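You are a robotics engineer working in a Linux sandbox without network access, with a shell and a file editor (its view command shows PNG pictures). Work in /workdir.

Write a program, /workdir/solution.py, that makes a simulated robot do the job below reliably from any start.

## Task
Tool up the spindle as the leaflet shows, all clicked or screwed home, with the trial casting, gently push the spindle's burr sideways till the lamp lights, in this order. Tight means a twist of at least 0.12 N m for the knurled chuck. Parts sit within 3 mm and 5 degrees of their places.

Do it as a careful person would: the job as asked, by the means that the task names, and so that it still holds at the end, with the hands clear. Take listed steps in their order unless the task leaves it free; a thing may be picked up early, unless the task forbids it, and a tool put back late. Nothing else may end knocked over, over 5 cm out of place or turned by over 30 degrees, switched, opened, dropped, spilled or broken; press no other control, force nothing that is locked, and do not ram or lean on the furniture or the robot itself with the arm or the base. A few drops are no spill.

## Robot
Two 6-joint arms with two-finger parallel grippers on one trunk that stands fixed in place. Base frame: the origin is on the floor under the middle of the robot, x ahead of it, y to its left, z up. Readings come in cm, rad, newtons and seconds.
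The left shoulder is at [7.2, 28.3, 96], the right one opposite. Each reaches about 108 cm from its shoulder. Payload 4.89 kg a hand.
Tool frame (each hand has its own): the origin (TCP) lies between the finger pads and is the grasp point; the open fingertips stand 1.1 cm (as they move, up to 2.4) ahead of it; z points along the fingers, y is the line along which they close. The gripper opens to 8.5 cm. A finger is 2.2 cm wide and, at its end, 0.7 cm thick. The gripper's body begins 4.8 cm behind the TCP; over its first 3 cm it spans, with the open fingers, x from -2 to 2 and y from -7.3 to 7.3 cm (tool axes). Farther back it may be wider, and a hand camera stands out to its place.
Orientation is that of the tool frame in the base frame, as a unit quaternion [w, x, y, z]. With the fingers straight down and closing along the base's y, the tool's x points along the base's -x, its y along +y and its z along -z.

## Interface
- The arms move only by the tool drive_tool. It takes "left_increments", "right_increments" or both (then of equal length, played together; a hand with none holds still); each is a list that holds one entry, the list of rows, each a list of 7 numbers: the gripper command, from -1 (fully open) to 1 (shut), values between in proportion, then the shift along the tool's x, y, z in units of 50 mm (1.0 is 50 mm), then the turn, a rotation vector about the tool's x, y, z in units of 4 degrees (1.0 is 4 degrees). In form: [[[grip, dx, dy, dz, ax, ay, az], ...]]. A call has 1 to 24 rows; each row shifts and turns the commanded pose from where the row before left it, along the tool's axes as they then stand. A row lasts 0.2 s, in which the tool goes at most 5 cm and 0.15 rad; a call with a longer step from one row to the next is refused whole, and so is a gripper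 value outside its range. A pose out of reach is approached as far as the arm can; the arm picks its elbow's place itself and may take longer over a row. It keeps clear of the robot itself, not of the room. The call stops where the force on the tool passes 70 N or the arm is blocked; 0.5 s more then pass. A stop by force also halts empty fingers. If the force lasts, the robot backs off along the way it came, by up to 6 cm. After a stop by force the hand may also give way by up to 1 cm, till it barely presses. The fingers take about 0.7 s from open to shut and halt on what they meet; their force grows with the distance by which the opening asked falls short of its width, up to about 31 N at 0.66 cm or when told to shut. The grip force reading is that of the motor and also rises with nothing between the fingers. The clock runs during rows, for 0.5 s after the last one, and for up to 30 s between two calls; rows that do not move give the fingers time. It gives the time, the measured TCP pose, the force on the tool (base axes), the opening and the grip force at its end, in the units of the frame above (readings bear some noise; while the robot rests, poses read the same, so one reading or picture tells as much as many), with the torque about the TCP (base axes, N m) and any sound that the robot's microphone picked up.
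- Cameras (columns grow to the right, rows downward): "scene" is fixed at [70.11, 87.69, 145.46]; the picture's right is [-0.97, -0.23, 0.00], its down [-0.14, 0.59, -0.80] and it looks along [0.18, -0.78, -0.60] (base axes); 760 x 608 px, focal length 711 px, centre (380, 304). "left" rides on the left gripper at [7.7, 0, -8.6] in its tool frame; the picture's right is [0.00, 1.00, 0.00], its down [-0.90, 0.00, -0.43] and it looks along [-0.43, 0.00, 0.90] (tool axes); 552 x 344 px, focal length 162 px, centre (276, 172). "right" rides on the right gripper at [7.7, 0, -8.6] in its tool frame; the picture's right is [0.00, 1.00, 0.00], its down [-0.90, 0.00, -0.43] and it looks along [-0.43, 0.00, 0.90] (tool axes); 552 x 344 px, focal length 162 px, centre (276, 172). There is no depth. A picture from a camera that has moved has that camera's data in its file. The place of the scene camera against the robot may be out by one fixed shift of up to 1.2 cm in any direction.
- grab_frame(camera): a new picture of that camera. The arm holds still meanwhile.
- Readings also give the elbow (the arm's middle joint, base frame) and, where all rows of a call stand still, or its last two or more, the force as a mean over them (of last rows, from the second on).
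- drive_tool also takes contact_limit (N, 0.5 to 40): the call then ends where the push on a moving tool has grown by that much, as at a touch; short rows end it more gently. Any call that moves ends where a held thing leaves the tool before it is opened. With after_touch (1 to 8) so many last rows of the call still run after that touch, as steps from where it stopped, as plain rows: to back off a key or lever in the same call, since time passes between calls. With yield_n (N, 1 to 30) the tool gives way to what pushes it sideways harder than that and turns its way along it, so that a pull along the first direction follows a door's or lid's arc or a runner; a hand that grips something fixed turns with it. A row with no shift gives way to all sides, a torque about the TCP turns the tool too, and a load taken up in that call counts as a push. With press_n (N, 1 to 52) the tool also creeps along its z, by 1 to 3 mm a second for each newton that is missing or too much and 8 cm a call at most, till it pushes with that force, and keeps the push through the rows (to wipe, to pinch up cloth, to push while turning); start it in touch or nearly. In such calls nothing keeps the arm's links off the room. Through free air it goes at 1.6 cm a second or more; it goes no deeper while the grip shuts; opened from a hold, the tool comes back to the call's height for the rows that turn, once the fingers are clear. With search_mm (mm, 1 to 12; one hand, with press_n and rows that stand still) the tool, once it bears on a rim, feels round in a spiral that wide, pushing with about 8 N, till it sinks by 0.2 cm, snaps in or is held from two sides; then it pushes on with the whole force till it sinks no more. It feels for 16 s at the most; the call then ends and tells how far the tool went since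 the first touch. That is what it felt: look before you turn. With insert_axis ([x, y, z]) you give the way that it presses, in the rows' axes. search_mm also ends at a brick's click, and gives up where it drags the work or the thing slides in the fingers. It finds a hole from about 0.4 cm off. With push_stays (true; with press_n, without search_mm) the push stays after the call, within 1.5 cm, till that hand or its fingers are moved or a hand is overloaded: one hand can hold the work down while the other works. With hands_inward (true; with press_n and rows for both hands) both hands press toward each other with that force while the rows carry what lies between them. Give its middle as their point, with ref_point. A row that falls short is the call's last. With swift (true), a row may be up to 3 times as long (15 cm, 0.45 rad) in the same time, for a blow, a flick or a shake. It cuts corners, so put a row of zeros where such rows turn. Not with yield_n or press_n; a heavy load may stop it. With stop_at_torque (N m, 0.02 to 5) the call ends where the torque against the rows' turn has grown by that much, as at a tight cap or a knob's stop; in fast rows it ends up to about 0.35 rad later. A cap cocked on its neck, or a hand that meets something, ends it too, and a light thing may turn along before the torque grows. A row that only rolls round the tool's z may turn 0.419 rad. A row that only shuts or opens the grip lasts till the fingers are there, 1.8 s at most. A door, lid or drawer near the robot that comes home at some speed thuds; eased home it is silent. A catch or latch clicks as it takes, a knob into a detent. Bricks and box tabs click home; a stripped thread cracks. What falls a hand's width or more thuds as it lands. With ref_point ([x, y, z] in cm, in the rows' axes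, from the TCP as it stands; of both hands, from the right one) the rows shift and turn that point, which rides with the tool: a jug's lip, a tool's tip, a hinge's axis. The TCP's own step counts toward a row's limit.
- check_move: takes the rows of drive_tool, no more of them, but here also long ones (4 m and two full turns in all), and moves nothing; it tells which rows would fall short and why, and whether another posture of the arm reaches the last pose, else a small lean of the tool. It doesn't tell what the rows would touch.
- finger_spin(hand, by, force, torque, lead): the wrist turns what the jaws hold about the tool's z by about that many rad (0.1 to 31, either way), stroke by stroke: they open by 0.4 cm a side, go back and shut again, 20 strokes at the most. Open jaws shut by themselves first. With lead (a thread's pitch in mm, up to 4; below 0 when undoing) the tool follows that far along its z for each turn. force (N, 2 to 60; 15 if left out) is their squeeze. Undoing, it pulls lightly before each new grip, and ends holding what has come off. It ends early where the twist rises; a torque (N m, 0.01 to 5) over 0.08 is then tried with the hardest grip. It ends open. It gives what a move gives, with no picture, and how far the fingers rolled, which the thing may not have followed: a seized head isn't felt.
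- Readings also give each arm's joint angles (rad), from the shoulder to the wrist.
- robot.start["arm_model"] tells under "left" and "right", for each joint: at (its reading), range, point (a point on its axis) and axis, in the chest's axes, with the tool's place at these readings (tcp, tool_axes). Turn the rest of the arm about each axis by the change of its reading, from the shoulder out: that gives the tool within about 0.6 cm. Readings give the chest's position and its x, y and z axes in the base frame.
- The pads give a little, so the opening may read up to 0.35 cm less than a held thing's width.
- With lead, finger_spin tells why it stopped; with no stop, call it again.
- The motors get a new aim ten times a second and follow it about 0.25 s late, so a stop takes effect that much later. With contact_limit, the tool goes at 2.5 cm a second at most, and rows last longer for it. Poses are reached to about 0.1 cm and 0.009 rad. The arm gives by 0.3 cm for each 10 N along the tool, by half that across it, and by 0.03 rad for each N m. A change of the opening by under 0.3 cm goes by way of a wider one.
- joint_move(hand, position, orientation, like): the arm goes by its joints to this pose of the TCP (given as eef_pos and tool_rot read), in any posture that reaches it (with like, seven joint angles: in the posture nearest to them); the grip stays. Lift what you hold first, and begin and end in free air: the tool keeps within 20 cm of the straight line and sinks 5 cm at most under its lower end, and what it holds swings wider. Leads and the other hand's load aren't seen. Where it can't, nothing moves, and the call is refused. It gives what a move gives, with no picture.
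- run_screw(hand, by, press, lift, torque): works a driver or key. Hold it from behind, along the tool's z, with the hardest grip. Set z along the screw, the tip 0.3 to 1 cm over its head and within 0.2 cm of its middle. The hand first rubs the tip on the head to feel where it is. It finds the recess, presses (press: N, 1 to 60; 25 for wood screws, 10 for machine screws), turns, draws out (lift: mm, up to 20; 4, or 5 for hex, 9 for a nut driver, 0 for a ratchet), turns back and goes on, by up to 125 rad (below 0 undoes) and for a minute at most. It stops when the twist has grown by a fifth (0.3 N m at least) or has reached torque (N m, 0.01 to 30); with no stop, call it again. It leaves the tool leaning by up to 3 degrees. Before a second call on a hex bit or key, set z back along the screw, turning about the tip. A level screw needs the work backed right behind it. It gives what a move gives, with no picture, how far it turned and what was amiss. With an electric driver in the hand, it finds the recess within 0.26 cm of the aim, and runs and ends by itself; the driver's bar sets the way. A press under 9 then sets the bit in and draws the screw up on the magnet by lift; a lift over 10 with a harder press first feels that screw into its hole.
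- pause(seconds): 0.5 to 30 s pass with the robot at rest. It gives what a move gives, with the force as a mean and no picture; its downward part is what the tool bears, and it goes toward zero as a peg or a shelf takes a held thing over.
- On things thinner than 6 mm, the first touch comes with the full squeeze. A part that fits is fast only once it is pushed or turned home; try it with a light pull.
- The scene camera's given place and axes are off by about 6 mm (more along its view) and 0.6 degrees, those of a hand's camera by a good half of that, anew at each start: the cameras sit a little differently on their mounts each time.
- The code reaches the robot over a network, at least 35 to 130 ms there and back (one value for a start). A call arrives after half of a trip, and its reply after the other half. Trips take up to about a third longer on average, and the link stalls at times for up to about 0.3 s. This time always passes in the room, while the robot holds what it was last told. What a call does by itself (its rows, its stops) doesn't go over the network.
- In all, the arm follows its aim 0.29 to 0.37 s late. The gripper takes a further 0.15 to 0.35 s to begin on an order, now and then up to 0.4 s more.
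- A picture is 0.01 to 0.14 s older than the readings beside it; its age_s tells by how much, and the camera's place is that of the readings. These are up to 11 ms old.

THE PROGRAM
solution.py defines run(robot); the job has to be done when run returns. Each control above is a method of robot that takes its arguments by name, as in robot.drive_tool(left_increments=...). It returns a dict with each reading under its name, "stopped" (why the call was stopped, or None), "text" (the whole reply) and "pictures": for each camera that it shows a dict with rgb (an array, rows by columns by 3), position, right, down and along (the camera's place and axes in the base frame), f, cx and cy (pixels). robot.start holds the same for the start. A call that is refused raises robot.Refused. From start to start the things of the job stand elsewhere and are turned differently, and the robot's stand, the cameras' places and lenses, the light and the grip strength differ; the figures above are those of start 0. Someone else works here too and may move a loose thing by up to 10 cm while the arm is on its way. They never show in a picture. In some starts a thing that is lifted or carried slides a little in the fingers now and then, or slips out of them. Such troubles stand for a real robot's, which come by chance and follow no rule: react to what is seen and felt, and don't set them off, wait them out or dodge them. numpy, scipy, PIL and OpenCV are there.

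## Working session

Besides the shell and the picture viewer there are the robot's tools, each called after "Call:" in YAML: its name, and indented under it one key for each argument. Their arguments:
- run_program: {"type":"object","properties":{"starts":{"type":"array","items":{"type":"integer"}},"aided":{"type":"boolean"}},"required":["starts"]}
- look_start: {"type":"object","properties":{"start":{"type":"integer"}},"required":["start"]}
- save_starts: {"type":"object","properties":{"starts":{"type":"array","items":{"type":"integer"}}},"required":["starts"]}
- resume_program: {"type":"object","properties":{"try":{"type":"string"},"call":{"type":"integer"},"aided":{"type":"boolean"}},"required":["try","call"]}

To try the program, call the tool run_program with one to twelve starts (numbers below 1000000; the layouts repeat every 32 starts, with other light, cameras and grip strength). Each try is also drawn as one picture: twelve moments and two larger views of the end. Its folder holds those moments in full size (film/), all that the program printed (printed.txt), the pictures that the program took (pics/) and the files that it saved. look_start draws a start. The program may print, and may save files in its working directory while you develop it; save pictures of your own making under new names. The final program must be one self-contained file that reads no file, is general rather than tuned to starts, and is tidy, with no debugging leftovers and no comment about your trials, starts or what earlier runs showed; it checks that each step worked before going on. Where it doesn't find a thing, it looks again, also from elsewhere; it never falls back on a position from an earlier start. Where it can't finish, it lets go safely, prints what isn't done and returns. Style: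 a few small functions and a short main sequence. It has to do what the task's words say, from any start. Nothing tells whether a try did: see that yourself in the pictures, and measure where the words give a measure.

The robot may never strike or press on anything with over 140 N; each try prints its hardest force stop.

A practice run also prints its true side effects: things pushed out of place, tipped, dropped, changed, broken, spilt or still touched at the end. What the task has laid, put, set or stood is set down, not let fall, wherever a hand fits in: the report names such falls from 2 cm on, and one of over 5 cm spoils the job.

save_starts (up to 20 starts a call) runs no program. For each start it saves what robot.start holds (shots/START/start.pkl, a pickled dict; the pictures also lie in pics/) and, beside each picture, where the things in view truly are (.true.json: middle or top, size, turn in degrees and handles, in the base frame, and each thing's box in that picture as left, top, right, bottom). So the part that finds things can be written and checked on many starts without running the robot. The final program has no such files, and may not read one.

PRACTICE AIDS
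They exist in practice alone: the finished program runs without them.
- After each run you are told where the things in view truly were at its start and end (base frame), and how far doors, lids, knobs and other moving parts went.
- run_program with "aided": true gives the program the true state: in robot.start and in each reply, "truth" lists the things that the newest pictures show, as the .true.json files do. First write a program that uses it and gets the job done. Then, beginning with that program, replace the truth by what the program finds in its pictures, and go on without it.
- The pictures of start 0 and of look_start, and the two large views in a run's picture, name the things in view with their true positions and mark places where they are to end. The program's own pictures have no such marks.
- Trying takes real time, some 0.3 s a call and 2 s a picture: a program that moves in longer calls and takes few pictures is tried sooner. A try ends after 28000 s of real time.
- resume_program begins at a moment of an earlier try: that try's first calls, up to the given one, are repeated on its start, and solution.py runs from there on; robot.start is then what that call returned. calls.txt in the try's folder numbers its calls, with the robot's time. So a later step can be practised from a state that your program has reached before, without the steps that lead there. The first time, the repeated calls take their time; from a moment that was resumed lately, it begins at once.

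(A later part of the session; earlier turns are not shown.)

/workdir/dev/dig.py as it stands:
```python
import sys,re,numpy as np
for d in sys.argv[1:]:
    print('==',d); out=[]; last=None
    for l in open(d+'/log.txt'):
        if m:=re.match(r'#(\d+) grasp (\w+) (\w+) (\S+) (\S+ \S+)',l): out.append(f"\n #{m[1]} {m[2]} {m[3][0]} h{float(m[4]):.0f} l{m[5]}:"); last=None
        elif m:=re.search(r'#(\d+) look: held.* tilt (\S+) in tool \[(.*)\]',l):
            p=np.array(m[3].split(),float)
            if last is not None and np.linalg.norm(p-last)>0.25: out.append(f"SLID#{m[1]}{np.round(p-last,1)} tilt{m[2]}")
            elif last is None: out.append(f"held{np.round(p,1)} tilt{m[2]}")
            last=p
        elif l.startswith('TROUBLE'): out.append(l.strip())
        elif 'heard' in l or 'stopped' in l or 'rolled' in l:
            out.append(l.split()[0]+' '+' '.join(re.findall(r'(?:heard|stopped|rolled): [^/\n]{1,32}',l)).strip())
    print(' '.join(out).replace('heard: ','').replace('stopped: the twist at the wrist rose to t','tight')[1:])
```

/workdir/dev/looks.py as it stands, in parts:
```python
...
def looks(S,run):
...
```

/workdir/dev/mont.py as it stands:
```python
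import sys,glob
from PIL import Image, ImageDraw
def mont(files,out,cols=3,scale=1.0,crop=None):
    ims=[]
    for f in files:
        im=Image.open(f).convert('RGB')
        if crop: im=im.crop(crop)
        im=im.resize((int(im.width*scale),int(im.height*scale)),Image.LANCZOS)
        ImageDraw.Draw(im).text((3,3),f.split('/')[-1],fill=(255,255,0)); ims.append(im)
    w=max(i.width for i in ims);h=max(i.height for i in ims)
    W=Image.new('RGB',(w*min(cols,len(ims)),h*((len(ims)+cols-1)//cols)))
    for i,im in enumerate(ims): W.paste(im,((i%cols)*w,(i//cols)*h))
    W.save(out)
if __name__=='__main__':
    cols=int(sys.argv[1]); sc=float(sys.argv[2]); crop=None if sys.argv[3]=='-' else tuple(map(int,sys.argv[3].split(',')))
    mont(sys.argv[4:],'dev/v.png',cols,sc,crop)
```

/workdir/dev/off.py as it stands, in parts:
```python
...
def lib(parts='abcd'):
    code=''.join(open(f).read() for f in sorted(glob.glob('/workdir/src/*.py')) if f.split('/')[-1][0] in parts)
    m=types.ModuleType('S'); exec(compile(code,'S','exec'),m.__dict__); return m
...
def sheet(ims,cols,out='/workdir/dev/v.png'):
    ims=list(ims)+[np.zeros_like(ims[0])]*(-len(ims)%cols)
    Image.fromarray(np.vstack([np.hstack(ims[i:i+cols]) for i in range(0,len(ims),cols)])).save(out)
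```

Call:
run_program:
  starts: [2,24,20,9,15,21,27,16]
  aided: true

```text
start 2: the program ran to its end; ended at 528 s after 213 calls; force stops 0; side effects: none; picture: runs/028_start2/film.png
truly, at the start (base frame, cm): rubber boot middle [99.9, -12.0, 75.6], turned 36.0 degrees; clamp ring middle [72.5, -34.9, 74.5], turned -151.0 degrees; knurled chuck middle [98.0, -21.9, 75.6], turned 8.0 degrees; round burr middle [92.9, -33.2, 75.6], turned -81.0 degrees; trial casting middle [90.0, 38.1, 76.3], turned -176.0 degrees; test spindle middle [80.0, 3.0, 79.4], turned -90.0 degrees; test spindle nose middle [80.0, 3.0, 88.5], turned to 0.0 degrees (shut -4.0, open 4.0)
truly, at the end (base frame, cm): rubber boot middle [80.0, 3.0, 85.5], turned 35.0 degrees; clamp ring middle [80.0, 3.0, 84.5], turned -116.0 degrees; knurled chuck middle [80.0, 3.0, 93.5], turned 12.0 degrees; round burr middle [80.0, 3.0, 95.7], turned -86.0 degrees; trial casting middle [86.3, 45.8, 76.3], turned -176.0 degrees; test spindle middle [80.0, 3.0, 79.4], turned -90.0 degrees; leaflet middle [115.2, 29.9, 87.3], turned -102.0 degrees; test spindle nose middle [80.0, 3.0, 88.5], turned to -0.0 degrees (shut -4.0, open 4.0)
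truly, parts that move: test spindle nose turns from -4 (shut) to 4 (open) degrees: 0 at the start, -0.2 to 0.3 on the way, -0 at the end; test spindle gimbal turns from -4 (shut) to 4 (open) degrees: 0 at the start, -0.1 to 0.2 on the way, -0 at the end
#208 TROUBLE the lamp did not light
#213 Traceback (most recent call last):
  File "solution.py", line 945, in insist
    return step(bench, name)
  File "solution.py", line 926, in push_burr
    raise Trouble("the lamp did not light")
<run_path>.Trouble: the lamp did not light

During handling of the above exception, another exception occurred:

Traceback (most recent call last):
  File "solution.py", line 1015, in run
    try: _run(robot)
         ~~~~^^^^^^^
  File "solution.py", line 957, in run
    insist(bench, step, name)
    ~~~~~~^^^^^^^^^^^^^^^^^^^
  File "solution.py", line 948, in insist
    empty_hands(bench)
    ~~~~~~~~~~~^^^^^^^
  File "solution.py", line 936, in empty_hands
    set_down(bench, arm)
    ~~~~~~~~^^^^^^^^^^^^
  File "solution.py", line 799, in set_down
    bench.travel(arm, over_place(8))
    ~~~~~~~~~~~~^^^^^^^^^^^^^^^^^^^^
  File "solution.py", line 550, in travel
    self.move(arm, goal)
    ~~~~~~~~~^^^^^^^^^^^
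  File "solution.py", line 560, in move
    raise Trouble(f"the {arm.load.name} has left the hand")
<run_path>.Trouble: the casting has left the hand

start 24: the program ran to its end; ended at 608 s after 310 calls; force stops 0; side effects: none; picture: runs/028_start24/film.png
truly, at the start (base frame, cm): rubber boot middle [98.0, -18.7, 75.6], turned 20.0 degrees; clamp ring middle [73.2, -12.1, 74.5], turned -121.0 degrees; knurled chuck middle [91.1, -8.7, 75.6], turned 67.0 degrees; round burr middle [76.9, -25.9, 76.4], turned 29.0 degrees; trial casting middle [95.0, 4.4, 76.3], turned 46.0 degrees; test spindle middle [75.0, 8.0, 79.4], turned -90.0 degrees; test spindle nose middle [75.0, 8.0, 88.5], turned to 0.0 degrees (shut -4.0, open 4.0); test spindle gimbal middle [75.0, 8.0, 84.6], turned to 0.0 degrees (shut -4.0, open 4.0); barrel burr middle [86.5, -25.0, 76.8], turned -90.0 degrees
truly, at the end (base frame, cm): rubber boot middle [75.0, 8.0, 85.5], turned 32.0 degrees; clamp ring middle [75.0, 8.0, 84.5], turned -115.0 degrees; knurled chuck middle [111.5, -20.1, 75.6], turned 99.0 degrees; round burr middle [76.9, -25.9, 76.4], turned 29.0 degrees; trial casting middle [95.0, 4.4, 76.3], turned 46.0 degrees; test spindle middle [75.0, 8.0, 79.4], turned -90.0 degrees; test spindle nose middle [75.0, 8.0, 88.5], turned to -0.0 degrees (shut -4.0, open 4.0)
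truly, parts that move: test spindle nose turns from -4 (shut) to 4 (open) degrees: 0 at the start, -0.1 to 0 on the way, -0 at the end; test spindle gimbal turns from -4 (shut) to 4 (open) degrees: 0 at the start, 0 to 0.1 on the way, 0 at the end
#96 TROUBLE the ring is not where it was
#165 TROUBLE the chuck has left the hand
#203 TROUBLE the chuck has left the hand
#228 TROUBLE no hand can take the chuck
#255 TROUBLE no hand can take the chuck
#282 TROUBLE no hand can take the chuck
#310 Traceback (most recent call last):
  File "solution.py", line 1015, in run
    try: _run(robot)
         ~~~~^^^^^^^
  File "solution.py", line 957, in run
    insist(bench, step, name)
    ~~~~~~^^^^^^^^^^^^^^^^^^^
  File "solution.py", line 950, in insist
    step(bench, name)
    ~~~~^^^^^^^^^^^^^
  File "solution.py", line 878, in screw_on
    put_on(bench, name, seat_on_thread)
    ~~~~~~^^^^^^^^^^^^^^^^^^^^^^^^^^^^^
  File "solution.py", line 860, in put_on
    arm = pick(bench, name)
  File "solution.py", line 749, in pick
    arm, grasp = best_grasp(bench, name)
                 ~~~~~~~~~~^^^^^^^^^^^^^
  File "solution.py", line 1007, in g
    r = f(*a, **k); after(r, *a, **k); return r
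  File "solution.py", line 726, in best_grasp
    raise Trouble(f"no hand can take the {name}")
<run_path>.Trouble: no hand can take the chuck

start 20: the program ran to its end; ended at 472 s after 198 calls; force stops 0; side effects: none; picture: runs/028_start20/film.png
truly, at the start (base frame, cm): rubber boot middle [96.0, -6.9, 75.6], turned 32.0 degrees; clamp ring middle [82.8, -22.1, 74.5], turned -60.0 degrees; knurled chuck middle [91.4, -36.1, 75.6], turned -5.0 degrees; round burr middle [75.1, -11.4, 76.4], turned -80.0 degrees; trial casting middle [90.8, 31.3, 76.3], turned 67.0 degrees; test spindle middle [85.0, 8.0, 79.4], turned -90.0 degrees; test spindle nose middle [85.0, 8.0, 88.5], turned to 0.0 degrees (shut -4.0, open 4.0); test spindle gimbal middle [85.0, 8.0, 84.6], turned to 0.0 degrees (shut -4.0, open 4.0)
truly, at the end (base frame, cm): rubber boot middle [85.0, 8.0, 85.5], turned 32.0 degrees; clamp ring middle [85.0, 8.0, 84.5], turned -29.0 degrees; knurled chuck middle [85.0, 8.0, 93.5], turned 44.0 degrees; round burr middle [85.0, 8.0, 95.7], turned -80.0 degrees; trial casting middle [80.1, 20.0, 98.8], turned -18.0 degrees; test spindle middle [85.0, 8.0, 79.4], turned -90.0 degrees; test spindle nose middle [85.0, 8.0, 88.5], turned to 0.0 degrees (shut -4.0, open 4.0); leaflet middle [116.9, 26.3, 87.3], turned -103.0 degrees; tapered burr middle [96.5, -17.0, 76.9], turned -90.0 degrees
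truly, parts that move: test spindle nose turns from -4 (shut) to 4 (open) degrees: 0 at the start, -0.1 to 0.2 on the way, 0 at the end; test spindle gimbal turns from -4 (shut) to 4 (open) degrees: 0 at the start, -0.1 to 1.4 on the way, -0 at the end
#194 TROUBLE the left arm has no free way
#198 Traceback (most recent call last):
  File "solution.py", line 945, in insist
    return step(bench, name)
  File "solution.py", line 928, in push_burr
    set_down(bench, arm)
    ~~~~~~~~^^^^^^^^^^^^
  File "solution.py", line 799, in set_down
    bench.travel(arm, over_place(8))
    ~~~~~~~~~~~~^^^^^^^^^^^^^^^^^^^^
  File "solution.py", line 550, in travel
    self.move(arm, goal)
    ~~~~~~~~~^^^^^^^^^^^
  File "solution.py", line 555, in move
    raise Trouble(f"the {arm.side} arm has no free way")
<run_path>.Trouble: the left arm has no free way

During handling of the above exception, another exception occurred:

Traceback (most recent call last):
  File "solution.py", line 1015, in run
    try: _run(robot)
         ~~~~^^^^^^^
  File "solution.py", line 957, in run
    insist(bench, step, name)
    ~~~~~~^^^^^^^^^^^^^^^^^^^
  File "solution.py", line 948, in insist
    empty_hands(bench)
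    ~~~~~~~~~~~^^^^^^^
  File "solution.py", line 936, in empty_hands
    set_down(bench, arm)
    ~~~~~~~~^^^^^^^^^^^^
  File "solution.py", line 799, in set_down
    bench.travel(arm, over_place(8))
    ~~~~~~~~~~~~^^^^^^^^^^^^^^^^^^^^
  File "solution.py", line 550, in travel
    self.move(arm, goal)
    ~~~~~~~~~^^^^^^^^^^^
  File "solution.py", line 555, in move
    raise Trouble(f"the {arm.side} arm has no free way")
<run_path>.Trouble: the left arm has no free way

start 9: the program ran to its end; ended at 593 s after 241 calls; force stops 0; side effects: none; picture: runs/028_start9/film.png
truly, at the start (base frame, cm): rubber boot middle [88.2, 14.2, 75.6], turned -172.0 degrees; clamp ring middle [76.1, -9.0, 74.5], turned 151.0 degrees; knurled chuck middle [76.7, 1.0, 75.6], turned -19.0 degrees; round burr middle [85.9, -26.0, 76.4], turned -136.0 degrees; trial casting middle [73.0, 41.3, 76.3], turned -161.0 degrees; test spindle middle [75.0, 18.0, 79.4], turned -90.0 degrees; test spindle nose middle [75.0, 18.0, 88.5], turned to 0.0 degrees (shut -4.0, open 4.0); test spindle gimbal middle [75.0, 18.0, 84.6], turned to 0.0 degrees (shut -4.0, open 4.0)
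truly, at the end (base frame, cm): rubber boot middle [75.0, 18.0, 85.5], turned -176.0 degrees; clamp ring middle [75.0, 18.0, 84.5], turned -179.0 degrees; knurled chuck middle [75.0, 18.0, 93.5], turned 3.0 degrees; round burr middle [75.0, 18.0, 95.7], turned -97.0 degrees; trial casting middle [73.0, 41.5, 76.3], turned -161.0 degrees; test spindle middle [75.0, 18.0, 79.4], turned -90.0 degrees
truly, parts that move: test spindle nose turns from -4 (shut) to 4 (open) degrees: 0 at the start, -0.1 to 0.1 on the way, 0 at the end; test spindle gimbal turns from -4 (shut) to 4 (open) degrees: 0 at the start, 0 to 1.1 on the way, -0 at the end
#64 TROUBLE the boot is not where it was
#241 Done

start 15: the program ran to its end; ended at 510 s after 207 calls; force stops 0; side effects: none; picture: runs/028_start15/film.png
truly, at the start (base frame, cm): rubber boot middle [79.0, -21.6, 75.6], turned -101.0 degrees; clamp ring middle [72.2, -35.4, 74.5], turned -140.0 degrees; knurled chuck middle [86.5, -5.7, 75.6], turned 98.0 degrees; round burr middle [99.9, -9.2, 76.4], turned -106.0 degrees; trial casting middle [74.5, 32.0, 76.3], turned -16.0 degrees; test spindle middle [75.0, -2.0, 79.4], turned -90.0 degrees; test spindle nose middle [75.0, -2.0, 88.5], turned to 0.0 degrees (shut -4.0, open 4.0); barrel burr middle [86.5, -35.0, 76.8], turned -90.0 degrees; test spindle gimbal middle [75.0, -2.0, 84.6], turned to 0.0 degrees (shut -4.0, open 4.0); tapered burr middle [86.5, -27.0, 76.9], turned -90.0 degrees
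truly, at the end (base frame, cm): rubber boot middle [75.0, -2.0, 85.5], turned -71.0 degrees; clamp ring middle [75.0, -2.0, 84.5], turned -100.0 degrees; knurled chuck middle [75.0, -2.0, 93.5], turned 102.0 degrees; round burr middle [75.0, -2.0, 95.7], turned -106.0 degrees; trial casting middle [74.6, 32.1, 76.3], turned -15.0 degrees; test spindle middle [75.0, -2.0, 79.4], turned -90.0 degrees
truly, parts that move: test spindle nose turns from -4 (shut) to 4 (open) degrees: 0 at the start, -0.1 to 0.1 on the way, -0 at the end; test spindle gimbal turns from -4 (shut) to 4 (open) degrees: 0 at the start, -0.1 to 1.2 on the way, -0.1 at the end
#207 Done

start 21: the program ran to its end; ended at 611 s after 245 calls; force stops 0; side effects: none; picture: runs/028_start21/film.png
truly, at the start (base frame, cm): rubber boot middle [78.1, -14.4, 75.6], turned 108.0 degrees; clamp ring middle [91.2, 7.2, 74.5], turned -25.0 degrees; knurled chuck middle [72.9, -0.8, 75.6], turned -141.0 degrees; round burr middle [83.6, 3.3, 76.4], turned 8.0 degrees; trial casting middle [74.3, 45.0, 76.3], turned -63.0 degrees; test spindle middle [75.0, 18.0, 79.4], turned -90.0 degrees; test spindle nose middle [75.0, 18.0, 88.5], turned to 0.0 degrees (shut -4.0, open 4.0); barrel burr middle [86.5, -15.0, 76.8], turned -90.0 degrees; tapered burr middle [86.5, -7.0, 76.9], turned -90.0 degrees
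truly, at the end (base frame, cm): rubber boot middle [75.0, 18.0, 85.5], turned 137.0 degrees; clamp ring middle [75.0, 18.0, 84.5], turned -25.0 degrees; knurled chuck middle [75.0, 18.0, 93.5], turned -114.0 degrees; round burr middle [75.0, 18.0, 95.7], turned 8.0 degrees; trial casting middle [74.2, 45.2, 76.3], turned -64.0 degrees; test spindle middle [75.0, 18.0, 79.4], turned -90.0 degrees
truly, parts that move: test spindle nose turns from -4 (shut) to 4 (open) degrees: 0 at the start, 0 to 0.1 on the way, -0 at the end; test spindle gimbal turns from -4 (shut) to 4 (open) degrees: 0 at the start, 0 to 1.3 on the way, 1.3 at the end
#95 TROUBLE the ring is not where it was
#245 Done

start 27: the program ran to its end; ended at 539 s after 210 calls; force stops 0; side effects: none; picture: runs/028_start27/film.png
truly, at the start (base frame, cm): rubber boot middle [66.9, -6.6, 75.6], turned -158.0 degrees; clamp ring middle [93.3, 0.7, 74.5], turned 53.0 degrees; knurled chuck middle [79.3, -21.2, 75.6], turned 103.0 degrees; round burr middle [100.8, -2.5, 76.4], turned -72.0 degrees; trial casting middle [83.1, 36.3, 76.3], turned -37.0 degrees; test spindle middle [75.0, 13.0, 79.4], turned -90.0 degrees; test spindle nose middle [75.0, 13.0, 88.5], turned to 0.0 degrees (shut -4.0, open 4.0); test spindle gimbal middle [75.0, 13.0, 84.6], turned to 0.0 degrees (shut -4.0, open 4.0); barrel burr middle [86.5, -20.0, 76.8], turned -90.0 degrees; tapered burr middle [86.5, -12.0, 76.9], turned -90.0 degrees
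truly, at the end (base frame, cm): rubber boot middle [75.0, 13.0, 85.5], turned -138.0 degrees; clamp ring middle [75.0, 13.0, 84.5], turned 73.0 degrees; knurled chuck middle [75.0, 13.0, 93.5], turned 150.0 degrees; round burr middle [75.0, 13.0, 95.7], turned -52.0 degrees; trial casting middle [82.9, 36.0, 76.3], turned -33.0 degrees; test spindle middle [75.0, 13.0, 79.4], turned -90.0 degrees
truly, parts that move: test spindle nose turns from -4 (shut) to 4 (open) degrees: 0 at the start, 0 to 0.1 on the way, 0 at the end; test spindle gimbal turns from -4 (shut) to 4 (open) degrees: 0 at the start, 0 to 1.3 on the way, -0 at the end
#210 Done

start 16: the program ran to its end; ended at 495 s after 204 calls; force stops 0; side effects: none; picture: runs/028_start16/film.png
truly, at the start (base frame, cm): rubber boot middle [69.1, -28.9, 75.6], turned -58.0 degrees; clamp ring middle [88.4, -11.7, 74.5], turned 30.0 degrees; knurled chuck middle [99.7, -35.3, 75.6], turned -66.0 degrees; round burr middle [92.1, 1.4, 76.4], turned 139.0 degrees; trial casting middle [73.4, 26.0, 76.3], turned 92.0 degrees; test spindle middle [75.0, -2.0, 79.4], turned -90.0 degrees; test spindle nose middle [75.0, -2.0, 88.5], turned to 0.0 degrees (shut -4.0, open 4.0); leaflet middle [94.6, 32.5, 87.3], turned -79.0 degrees
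truly, at the end (base frame, cm): rubber boot middle [75.0, -2.0, 85.5], turned -28.0 degrees; clamp ring middle [75.0, -2.0, 84.5], turned 50.0 degrees; knurled chuck middle [75.0, -2.0, 93.5], turned -26.0 degrees; round burr middle [75.0, -2.0, 95.7], turned 119.0 degrees; trial casting middle [73.5, 25.8, 76.3], turned 91.0 degrees; test spindle middle [75.0, -2.0, 79.4], turned -90.0 degrees
truly, parts that move: test spindle nose turns from -4 (shut) to 4 (open) degrees: 0 at the start, -0.1 to 0.2 on the way, -0 at the end; test spindle gimbal turns from -4 (shut) to 4 (open) degrees: 0 at the start, -0.1 to 1.1 on the way, 1.1 at the end
#204 Done
```

```bash
cd /workdir; python dev/dig.py runs/028_start*; grep -A40 "grasp casting" runs/028_start2/log.txt | cut -c1-200 | sed -n 7,34p; grep -A14 "grasp chuck" runs/028_start24/log.txt | cut -c1-200 | grep -v conta; grep "locate chuck" runs/028_start24/log.txt; grep keys runs/028_start2/log.txt
```

```text
== runs/028_start15
 #58 boot r h20 l45 2: held[-0.1 -0.   1. ] tilt0 #85 snap 
 #88 ring r h10 l45 2: held[-0.8  0.   1.6] tilt0 #112 snap 
 #115 chuck r h50 l45 2: held[-1.2 -0.   2.1] tilt0 #149 rolled: 17.977 keys  #150 rolled: 7.069  tight keys  
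 #153 burr r h80 l60 2: held[-1.1 -0.   2. ] tilt2 #172 snap 
 #175 casting l h64 l0 2: held[-1.  -4.9  1.6] tilt1
== runs/028_start16
 #58 boot r h20 l45 2: held[-0.  -0.1  1.1] tilt0 #85 snap 
 #88 ring r h30 l37 2: held[-0.7 -0.   1.7] tilt0 #112 snap 
 #115 chuck r h10 l45 2: held[-1.   0.   2.4] tilt1 #148 rolled: 17.977 keys  #149 rolled: 7.191  tight keys  
 #152 burr l h-30 l10 2: held[-0.3  0.1  2.4] tilt1 #171 snap 
 #174 casting l h192 l0 2: held[ 0.8 -4.9  1.7] tilt0
== runs/028_start2
 #59 boot r h-10 l45 2: held[-0.1  0.   1. ] tilt0 #89 snap 
 #92 ring r h10 l45 2: held[-0.9  0.1  1.6] tilt0 #118 snap 
 #121 chuck r h-10 l35 2: held[-1.1  0.   2.3] tilt0 SLID#137[-0.3 -0.1  0.2] tilt5 #156 rolled: 18.675 keys  #157 rolled: 6.301  tight keys  
 #160 burr r h75 l60 0.35: held[-1.  -0.1  2.7] tilt52 #182 snap 
 #185 casting l h-75 l0 2: held[ 1.4 -4.8  2.3] tilt6 SLID#199[-0.2  0.1  0.9] tilt19 SLID#204[-0.4 -0.1  0.6] tilt35 SLID#208[-0.5  0.   0.3] tilt51 TROUBLE the lamp did not light #213 
== runs/028_start20
 #59 boot r h-20 l45 2: held[-0.   0.   1.1] tilt1 #85 snap 
 #88 ring r h20 l45 2: held[-0.8  0.   1.6] tilt0 #114 snap 
 #117 chuck r h10 l45 2: held[-1.1  0.   2.3] tilt1 #151 rolled: 18.675 keys  #152 rolled: 6.388  tight keys  
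 #155 burr l h-50 l10 2: held[-0.3  0.   2.4] tilt1 #173 snap 
 #176 casting l h-12 l0 2: held[-1.6  4.7  2.5] tilt9 TROUBLE the left arm has no free way
== runs/028_start21
 #59 boot r h30 l45 2: held[-0.2  0.   1. ] tilt0 #85 snap 
 #88 ring l h-100 l45 2: TROUBLE the ring is not where it was 
 #123 ring l h-70 l45 2: held[-0.8 -0.   1.7] tilt0 #148 snap 
 #151 chuck r h40 l45 2: held[-1.1 -0.   2.3] tilt0 #186 rolled: 18.5 keys  #187 rolled: 6.301  tight keys  
 #190 burr l h120 l10 2: held[-0.2  0.   2.4] tilt1 #208 snap 
 #211 casting l h27 l0 2: held[ 0.  -5.   1.7] tilt0
== runs/028_start24
 #59 boot r h50 l45 2: held[-0.  -0.   1.1] tilt0 #87 snap 
 #90 ring r h30 l45 2: TROUBLE the ring is not where it was 
 #124 ring r h80 l45 2: held[-0.8 -0.1  1.7] tilt0 #150 snap 
 #153 chuck r h50 l45 2: held[-6.2  1.6  3.2] tilt33 #165  TROUBLE the chuck has left the hand 
 #190 chuck r h40 l35 2: held[-0.9 -0.1  2.3] tilt1 #203 thud TROUBLE the chuck has left the hand TROUBLE no hand can take the chuck TROUBLE no hand can take the chuck TROUBLE no hand can take the chuck
== runs/028_start27
 #59 boot r h40 l45 2: held[-0.1  0.   1. ] tilt0 #85 snap 
 #88 ring r h40 l45 2: held[-0.8  0.   1.6] tilt0 #112 snap 
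 #115 chuck r h20 l45 2: held[-1.1 -0.   2.3] tilt0 #149 rolled: 18.5 keys  #150 rolled: 6.301  tight keys  
 #153 burr r h40 l60 2: held[-1.  -0.1  2. ] tilt1 #172 snap 
 #175 casting l h43 l0 2: held[-0.9 -4.8  1.8] tilt1
== runs/028_start9
 #59 boot l h-110 l45 2: TROUBLE the boot is not where it was 
 #92 boot r h-20 l45 2: held[-0.2  0.   1. ] tilt0 #118 snap 
 #121 ring r h30 l45 2: held[-0.8 -0.1  1.6] tilt0 #147 snap 
 #150 chuck r h40 l45 2: held[-1.  -0.1  2.2] tilt0 #184 rolled: 18.5 keys  #185 rolled: 6.702  tight keys  
 #188 burr r h20 l20 2: held[-0.6 -0.   2.3] tilt1 #208 snap 
 #211 casting l h-60 l0 2: held[ 1.4 -4.7  2.4] tilt7
  #196 t500.5 l drive3  p[84.95 37.57 83.  ] h-75 t0 F[ 0.3  0.2 -5.8] w3.85 foot [ 9.96 35.09  4.92] 
  #197 look: held casting true-spindle [ 9.9 34.4  6.7] tilt 6 in tool [ 1.44 -4.75  2.27]
  #197 fit casting share 0.17 err [0.16 0.08 0.52] tilt est 0.3 true 6
  #197 fit casting share 0.62 err [-0.   -0.29  0.24] tilt est 6.6 true 6
  #198 t503.9 l drive11  p[ 80.1   14.14 100.59] h-90 t6 F[-1.2  0.2 -5.8] w3.85 foot [ 4.74  9.35 22.47] 
  #199 look: held casting true-spindle [ 4.8  9.6 23.6] tilt 19 in tool [ 1.22 -4.68  3.16]
  #199 fit casting share 0.25 err [-0.54 -0.42  1.17] tilt est 2.3 true 19
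  #199 fit casting share 0.42 err [-0.38 -0.26  0.94] tilt est 8.5 true 19
  #200 t506.8 l drive9 conta=4 p[ 80.41   9.9  100.53] h-90 t6 F[ 0.1  0.  -5.7] w3.85 foot [ 4.49  5.04 22.39] 
  #201 t509.9 l drive12 press=4 p[ 80.42   8.36 100.58] h-90 t6 F[ 0.2  1.5 -6.6] w3.85 foot [ 4.5   3.5  22.44] 
  #202 look: held casting true-spindle [ 5.1  3.8 23.6] tilt 19 in tool [ 1.22 -4.69  3.12]
  #203 t513.1 l drive12 press=4 p[ 80.46   7.62 100.58] h-90 t6 F[-0.2  4.  -6.8] w3.85 foot [ 4.54  2.77 22.44] 
  #204 look: held casting true-spindle [ 5.2  3.4 23. ] tilt 35 in tool [ 0.83 -4.75  3.68]
  #205 t516.3 l drive12 press=5 p[ 80.47   7.38 100.55] h-90 t6 F[ 0.7  3.  -5.3] w3.85 foot [ 4.56  2.53 22.41] 
  #206 look: held casting true-spindle [ 5.2  3.2 22.9] tilt 38 in tool [ 0.78 -4.73  3.75]
  #207 t519.5 l drive12 press=7 p[ 80.47   6.35 100.7 ] h-90 t6 F[ 0.2  2.5 -2.1] w3.85 foot [ 4.56  1.5  22.56] 
  #208 look: held casting true-spindle [ 5.2  2.6 22.7] tilt 51 in tool [ 0.31 -4.73  4.06]
TROUBLE the lamp did not light
  #212 t523.8 l drive1  p[ 80.49   6.33 100.7 ] h-90 t6 F[ 1.1  3.2 -3.6] w3.85 foot [ 4.59  1.47 22.57] 
  #213 t528.2 l drive13  p[ 84.97  38.11 106.87] h-68 t6 F[0.3 0.5 0. ] w0.0 foot [ 9.51 34.92 28.74] stopped in row 13 (left hand): the held thing left the tool; the commanded pose is now the measure
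Traceback (most recent call last):
  File "solution.py", line 945, in insist
    return step(bench, name)
  File "solution.py", line 926, in push_burr
    raise Trouble("the lamp did not light")
<run_path>.Trouble: the lamp did not light

During handling of the above exception, another exception occurred:
#153 grasp chuck right 50 45 2
  #156 fit chuck share 0.73 err [-0.11 -0.02 -0.02] tilt est 0.0 true 0
  #158 fit chuck share 0.83 err [-0.13 -0.01 -0.02] tilt est 0.0 true 0
  #160 fit chuck share 0.85 err [-0.12  0.   -0.02] tilt est 0.0 true 0
  #163 t332.6 r drive3  p[90.42 -9.43 83.  ] h50 t45 F[-0.3 -1.1  0.3] w1.8 foot [ 16.12 -16.73   5.01] 
  #164 look: held chuck true-spindle [ 15.3 -20.1   2.4] tilt 33 in tool [-6.16  1.64  3.17]
  #164 fit chuck share 0.02 err [0.7  3.41 4.19] tilt est 0.1 true 33
  #164 fit chuck share 0.03 err [0.53 3.2  4.15] tilt est 2.6 true 33
  #165 t333.7 r drive13  p[90.49 -9.48 83.84] h50 t45 F[-0.1 -0.6  0.1] w0.02 foot [ 16.21 -16.77   5.85] stopped in row 2 (right hand): the held thing left the tool; the commanded pose is now the mea
TROUBLE the chuck has left the hand
  #166 t334.6 r drive1  p[90.44 -9.43 83.66] h50 t45 F[ 0.4 -0.2  0.5] w0.02 foot [ 16.16 -16.72   5.67] 
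locate casting 0.65 [95.04  4.43 74.  ] [0. 0. 1.]
locate chuck 0.72 [ 90.22 -11.88  74.  ] [0. 0. 1.]
--
#190 grasp chuck right 40 35 2
  #194 fit chuck share 0.77 err [-0.07  0.   -0.02] tilt est 0.0 true 0
  #196 fit chuck share 0.74 err [-0.09 -0.03 -0.02] tilt est 0.0 true 0
  #198 fit chuck share 0.71 err [-0.07 -0.01 -0.02] tilt est 0.0 true 0
  #201 t398.3 r drive3  p[ 89.78 -12.24  83.02] h40 t35 F[-0.3 -0.8 -1.7] w1.81 foot [ 15.37 -19.97   5.03] 
  #202 look: held chuck true-spindle [ 15.2 -19.8   6.6] tilt 1 in tool [-0.9  -0.06  2.33]
  #202 fit chuck share 0.73 err [-0.11 -0.02  0.01] tilt est 0.0 true 1
  #202 fit chuck share 0.74 err [-0.09 -0.04  0.03] tilt est 1.3 true 1
  #203 t401.3 r drive14  p[ 84.63  -5.44 101.92] h43 t35 F[-0.1  0.   0.2] w0.0 foot [ 10.05 -13.05  23.93] heard: thud / stopped in row 11 (right hand): the held thing left the tool; the commanded po
TROUBLE the chuck has left the hand
  #204 t402.2 r drive1  p[ 84.77  -5.67 101.95] h43 t35 F[ 0.  -0.1 -0.5] w0.0 foot [ 10.2  -13.28  23.96] 
locate casting 0.68 [95.05  4.42 74.  ] [0. 0. 1.]
locate chuck 0.83 [111.5  -20.04  74.  ] [0. 0. 1.]
locate chuck 0.75 [91.   -8.71 74.  ] [0. 0. 1.]
locate chuck 0.79 [91.01 -8.7  74.  ] [0. 0. 1.]
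locate chuck 0.72 [ 90.22 -11.88  74.  ] [0. 0. 1.]
locate chuck 0.83 [111.5  -20.04  74.  ] [0. 0. 1.]
locate chuck 0.86 [111.45 -20.05  74.  ] [0. 0. 1.]
locate chuck 0.81 [111.44 -20.09  74.  ] [0. 0. 1.]
locate chuck 0.76 [111.39 -20.06  74.  ] [0. 0. 1.]
   keys ['stopped', 'text', 't', 'chest position', 'chest axes', 'fingers rolled', 'strokes', 'truth', 'pictures']
   keys ['stopped', 'text', 't', 'chest position', 'chest axes', 'fingers rolled', 'strokes', 'truth', 'pictures']
```

```bash
cd /workdir && for d in runs/027* runs/028*; do echo -n "$d "; grep -B1 -m1 "held casting" $d/log.txt | tr '\n' ' ' | sed -E 's/.* (h-?[0-9]+ t-?[0-9]+) F(\[[^]]*\]) (w[0-9.]+).*(tilt.*)/\1 \3 \4/'; grep -B1 -m1 "held chuck" $d/log.txt | tr '\n' ' ' | sed -E 's/.* (h-?[0-9]+ t-?[0-9]+) F(\[[^]]*\]) (w[0-9.]+).*(tilt.*)/   chuck \1 \3 \4/'; echo; done; tail -12 runs/028_start21/log.txt | cut -c1-200; grep -B8 TROUBLE runs/028_start20/log.txt | cut -c1-200
```

```text
runs/027_start2    chuck h20 t25 w2.35 tilt 0 in tool [-0.57  0.04  1.11] 
runs/027_start20 h-12 t0 w3.98 tilt 0 in tool [-1.03  4.91  1.67]    chuck h10 t45 w2.35 tilt 0 in tool [-0.18  0.02  1.2 ] 
runs/027_start24    chuck h50 t35 w2.38 tilt 0 in tool [-0.12  0.01  1.22] 
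runs/027_start29 h53 t-0 w4.02 tilt 0 in tool [0.76 4.96 1.71]    chuck h-40 t25 w2.35 tilt 0 in tool [-0.41  0.07  1.12] 
runs/027_start5 h30 t0 w4.0 tilt 0 in tool [-0.96 -4.9   1.71]    chuck h0 t45 w2.36 tilt 0 in tool [-0.05 -0.03  1.37] 
runs/027_start9 h-60 t-0 w3.87 tilt 6 in tool [ 1.47 -4.79  2.4 ]    chuck h40 t45 w2.4 tilt 1 in tool [-0.12 -0.05  1.35] 
runs/028_start15 h64 t0 w4.01 tilt 1 in tool [-1.05 -4.94  1.64]    chuck h50 t45 w1.83 tilt 0 in tool [-1.15 -0.03  2.13] 
runs/028_start16 h-168 t0 w3.99 tilt 0 in tool [ 0.81 -4.88  1.71]    chuck h10 t45 w1.82 tilt 1 in tool [-0.95  0.02  2.36] 
runs/028_start2 h-75 t0 w3.85 tilt 6 in tool [ 1.44 -4.75  2.27]    chuck h-10 t35 w1.84 tilt 0 in tool [-1.06  0.05  2.28] 
runs/028_start20 h-12 t0 w3.82 tilt 9 in tool [-1.65  4.71  2.49]    chuck h10 t45 w1.84 tilt 1 in tool [-1.08  0.01  2.3 ] 
runs/028_start21 h27 t-0 w4.08 tilt 0 in tool [ 0.02 -5.04  1.68]    chuck h40 t45 w1.9 tilt 0 in tool [-1.13 -0.    2.31] 
runs/028_start24    chuck h50 t45 w1.8 tilt 33 in tool [-6.16  1.64  3.17] 
runs/028_start27 h42 t0 w4.01 tilt 1 in tool [-0.94 -4.85  1.79]    chuck h20 t45 w1.86 tilt 0 in tool [-1.08 -0.02  2.27] 
runs/028_start9 h-60 t0 w3.83 tilt 7 in tool [ 1.4  -4.68  2.4 ]    chuck h40 t45 w1.9 tilt 0 in tool [-0.97 -0.06  2.2 ] 
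  #233 t581.8 l drive13  p[ 76.37  40.51 107.04] h27 t0 F[ 1.  -0.6 -6.7] w4.08 foot [-0.75 27.05 29.03] 
  #234 t583.9 l drive7  p[76.43 40.47 85.94] h27 t0 F[-0.2  0.4 -7.3] w4.08 foot [-0.7  27.07  8.  ] 
  #235 look: held casting true-spindle [-0.8 27.  10.3] tilt 1 in tool [ 0.05 -5.04  1.68]
  #235 fit casting share 0.65 err [-0.04 -0.06 -0.  ] tilt est 0.6 true 1
  #235 fit casting share 0.67 err [ 0.07 -0.06  0.15] tilt est 1.1 true 1
  #236 t587.7 l drive13 conta=3 p[76.38 40.66 79.53] h27 t0 F[-1.  -1.1 -6.3] w4.08 foot [-0.8  27.19  1.55] 
  #237 t588.6 l drive1  p[76.38 40.66 79.55] h27 t0 F[ 0.   0.  -6.6] w4.08 foot [-0.8  27.19  1.57] 
  #238 t591.4 l drive10 press=3 p[76.38 40.66 78.34] h27 t0 F[ 0.5  0.3 -7.6] w4.08 foot [-0.8  27.19  0.36] 
  #239 t594.1 l drive10 press=3 p[76.34 40.68 78.01] h27 t0 F[-0.4  0.8 -3.9] w4.08 foot [-0.84 27.2   0.02] 
  #240 t596.8 l drive10 press=3 p[76.35 40.66 78.02] h27 t0 F[ 0.5 -0.4 -6. ] w4.08 foot [-0.83 27.19  0.04] 
  #241 t599.6 l drive10 press=14 p[76.39 40.65 78.  ] h27 t0 F[-4.4 -0.7  7.8] w4.08 foot [-0.78 27.19  0.03] 
Done
  #189 t460.5 l drive14  p[ 85.08  18.03 101.61] h-90 t-6 F[-0.5  0.7 -6.5] w3.82 foot [-4.79 12.16 22.89] 
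  #190 look: held casting true-spindle [-4.6 12.  25.3] tilt 5 in tool [-1.72  4.67  2.52]
  #190 fit casting share 0.44 err [-0.23  0.19 -0.12] tilt est 0.7 true 5
  #190 fit casting share 0.69 err [-0.07 -0.01  0.1 ] tilt est 1.6 true 5
  #191 t463.4 l drive9 conta=4 p[ 84.85  14.03 101.02] h-90 t-7 F[ 0.6 -0.1 -6.2] w3.82 foot [-4.81  8.05 22.53] 
  #192 t466.4 l drive12 press=4 p[ 84.94  13.47 101.02] h-90 t-7 F[-0.9  3.5 -5.9] w3.82 foot [-4.72  7.5  22.54] 
  #193 look: held casting true-spindle [-4.8  7.4 24.7] tilt 4 in tool [-1.63  4.74  2.54]
  #194 t468.1 l drive5  p[ 84.86  18.06 101.09] h-90 t-7 F[-0.5  0.  -6.4] w3.82 foot [-4.83 12.07 22.63] 
TROUBLE the left arm has no free way
```

```bash
cd /workdir && cat > dev/t16.py <<'E'
from looks import *
S=lib('abcdefg'); ims=[]
for run,name in (('028_start2','casting'),('028_start21','casting')):
    L=[l for l in looks(S,'/workdir/runs/'+run) if l['call']>190 and l['side']=='left' and l['by'] in('pick','inspect_load','lamp_is_lit')]
    for l in L[2:5]:
        v=l['view'](); ims.append(cv2.resize(v.raw[60:300,120:440],None,fx=1.6,fy=1.6,interpolation=cv2.INTER_CUBIC))
sheet(ims,3)
E
cd dev; python t16.py
```

```text
(no output)
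```

View /workdir/dev/v.png

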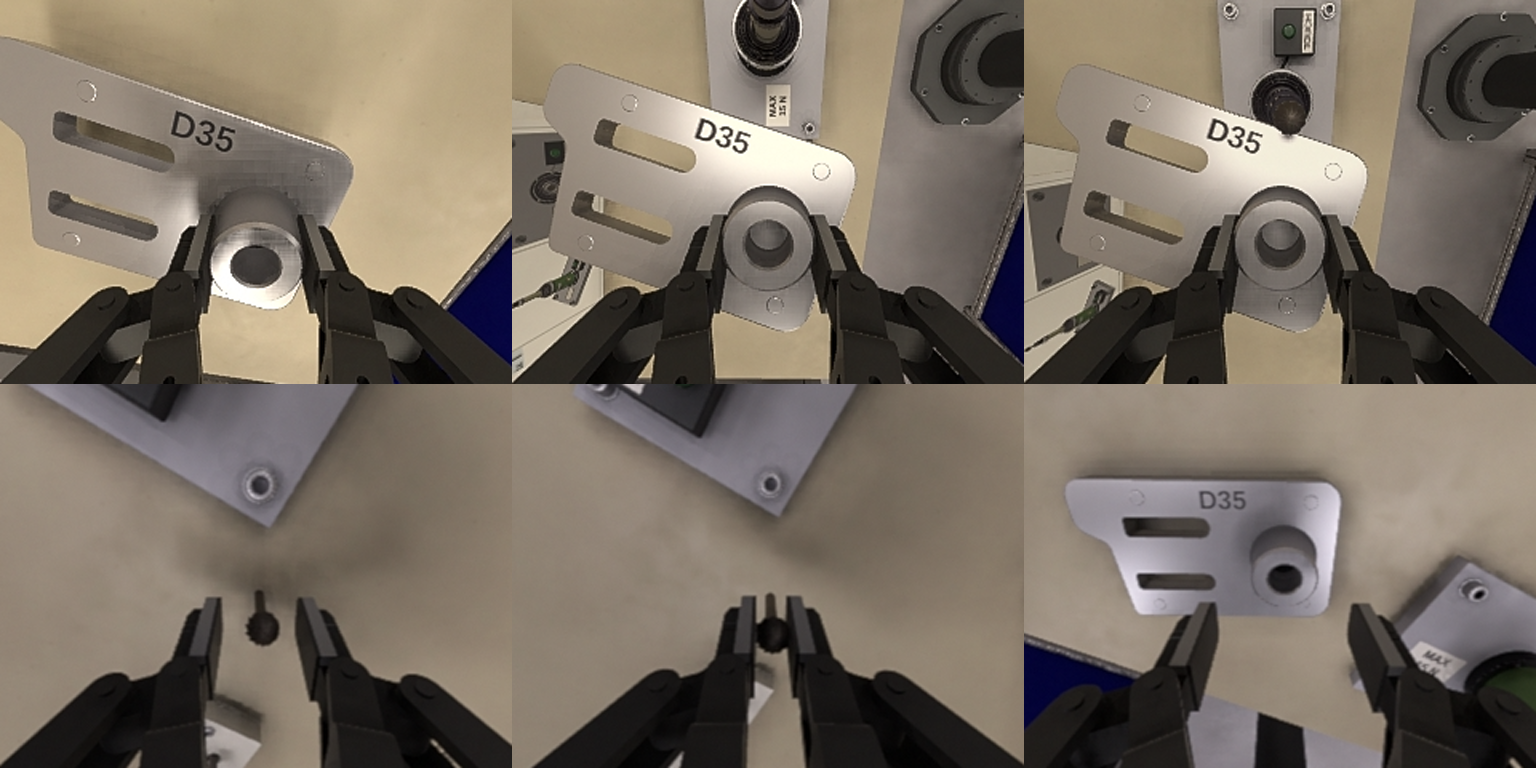

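```bash
cd /workdir && ls runs/028_start21/film; python dev/mont.py 2 1 - $(ls runs/028_start21/film/* | tail -2); tail -5 runs/028_start21/printed.txt | cut -c1-300
```

```text
00_0s.png
01_39s.png
02_60s.png
03_88s.png
04_111s.png
05_160s.png
06_190s.png
07_243s.png
08_289s.png
09_360s.png
10_499s.png
11_611s.png
#95 TROUBLE the ring is not where it was
#245 Done
```

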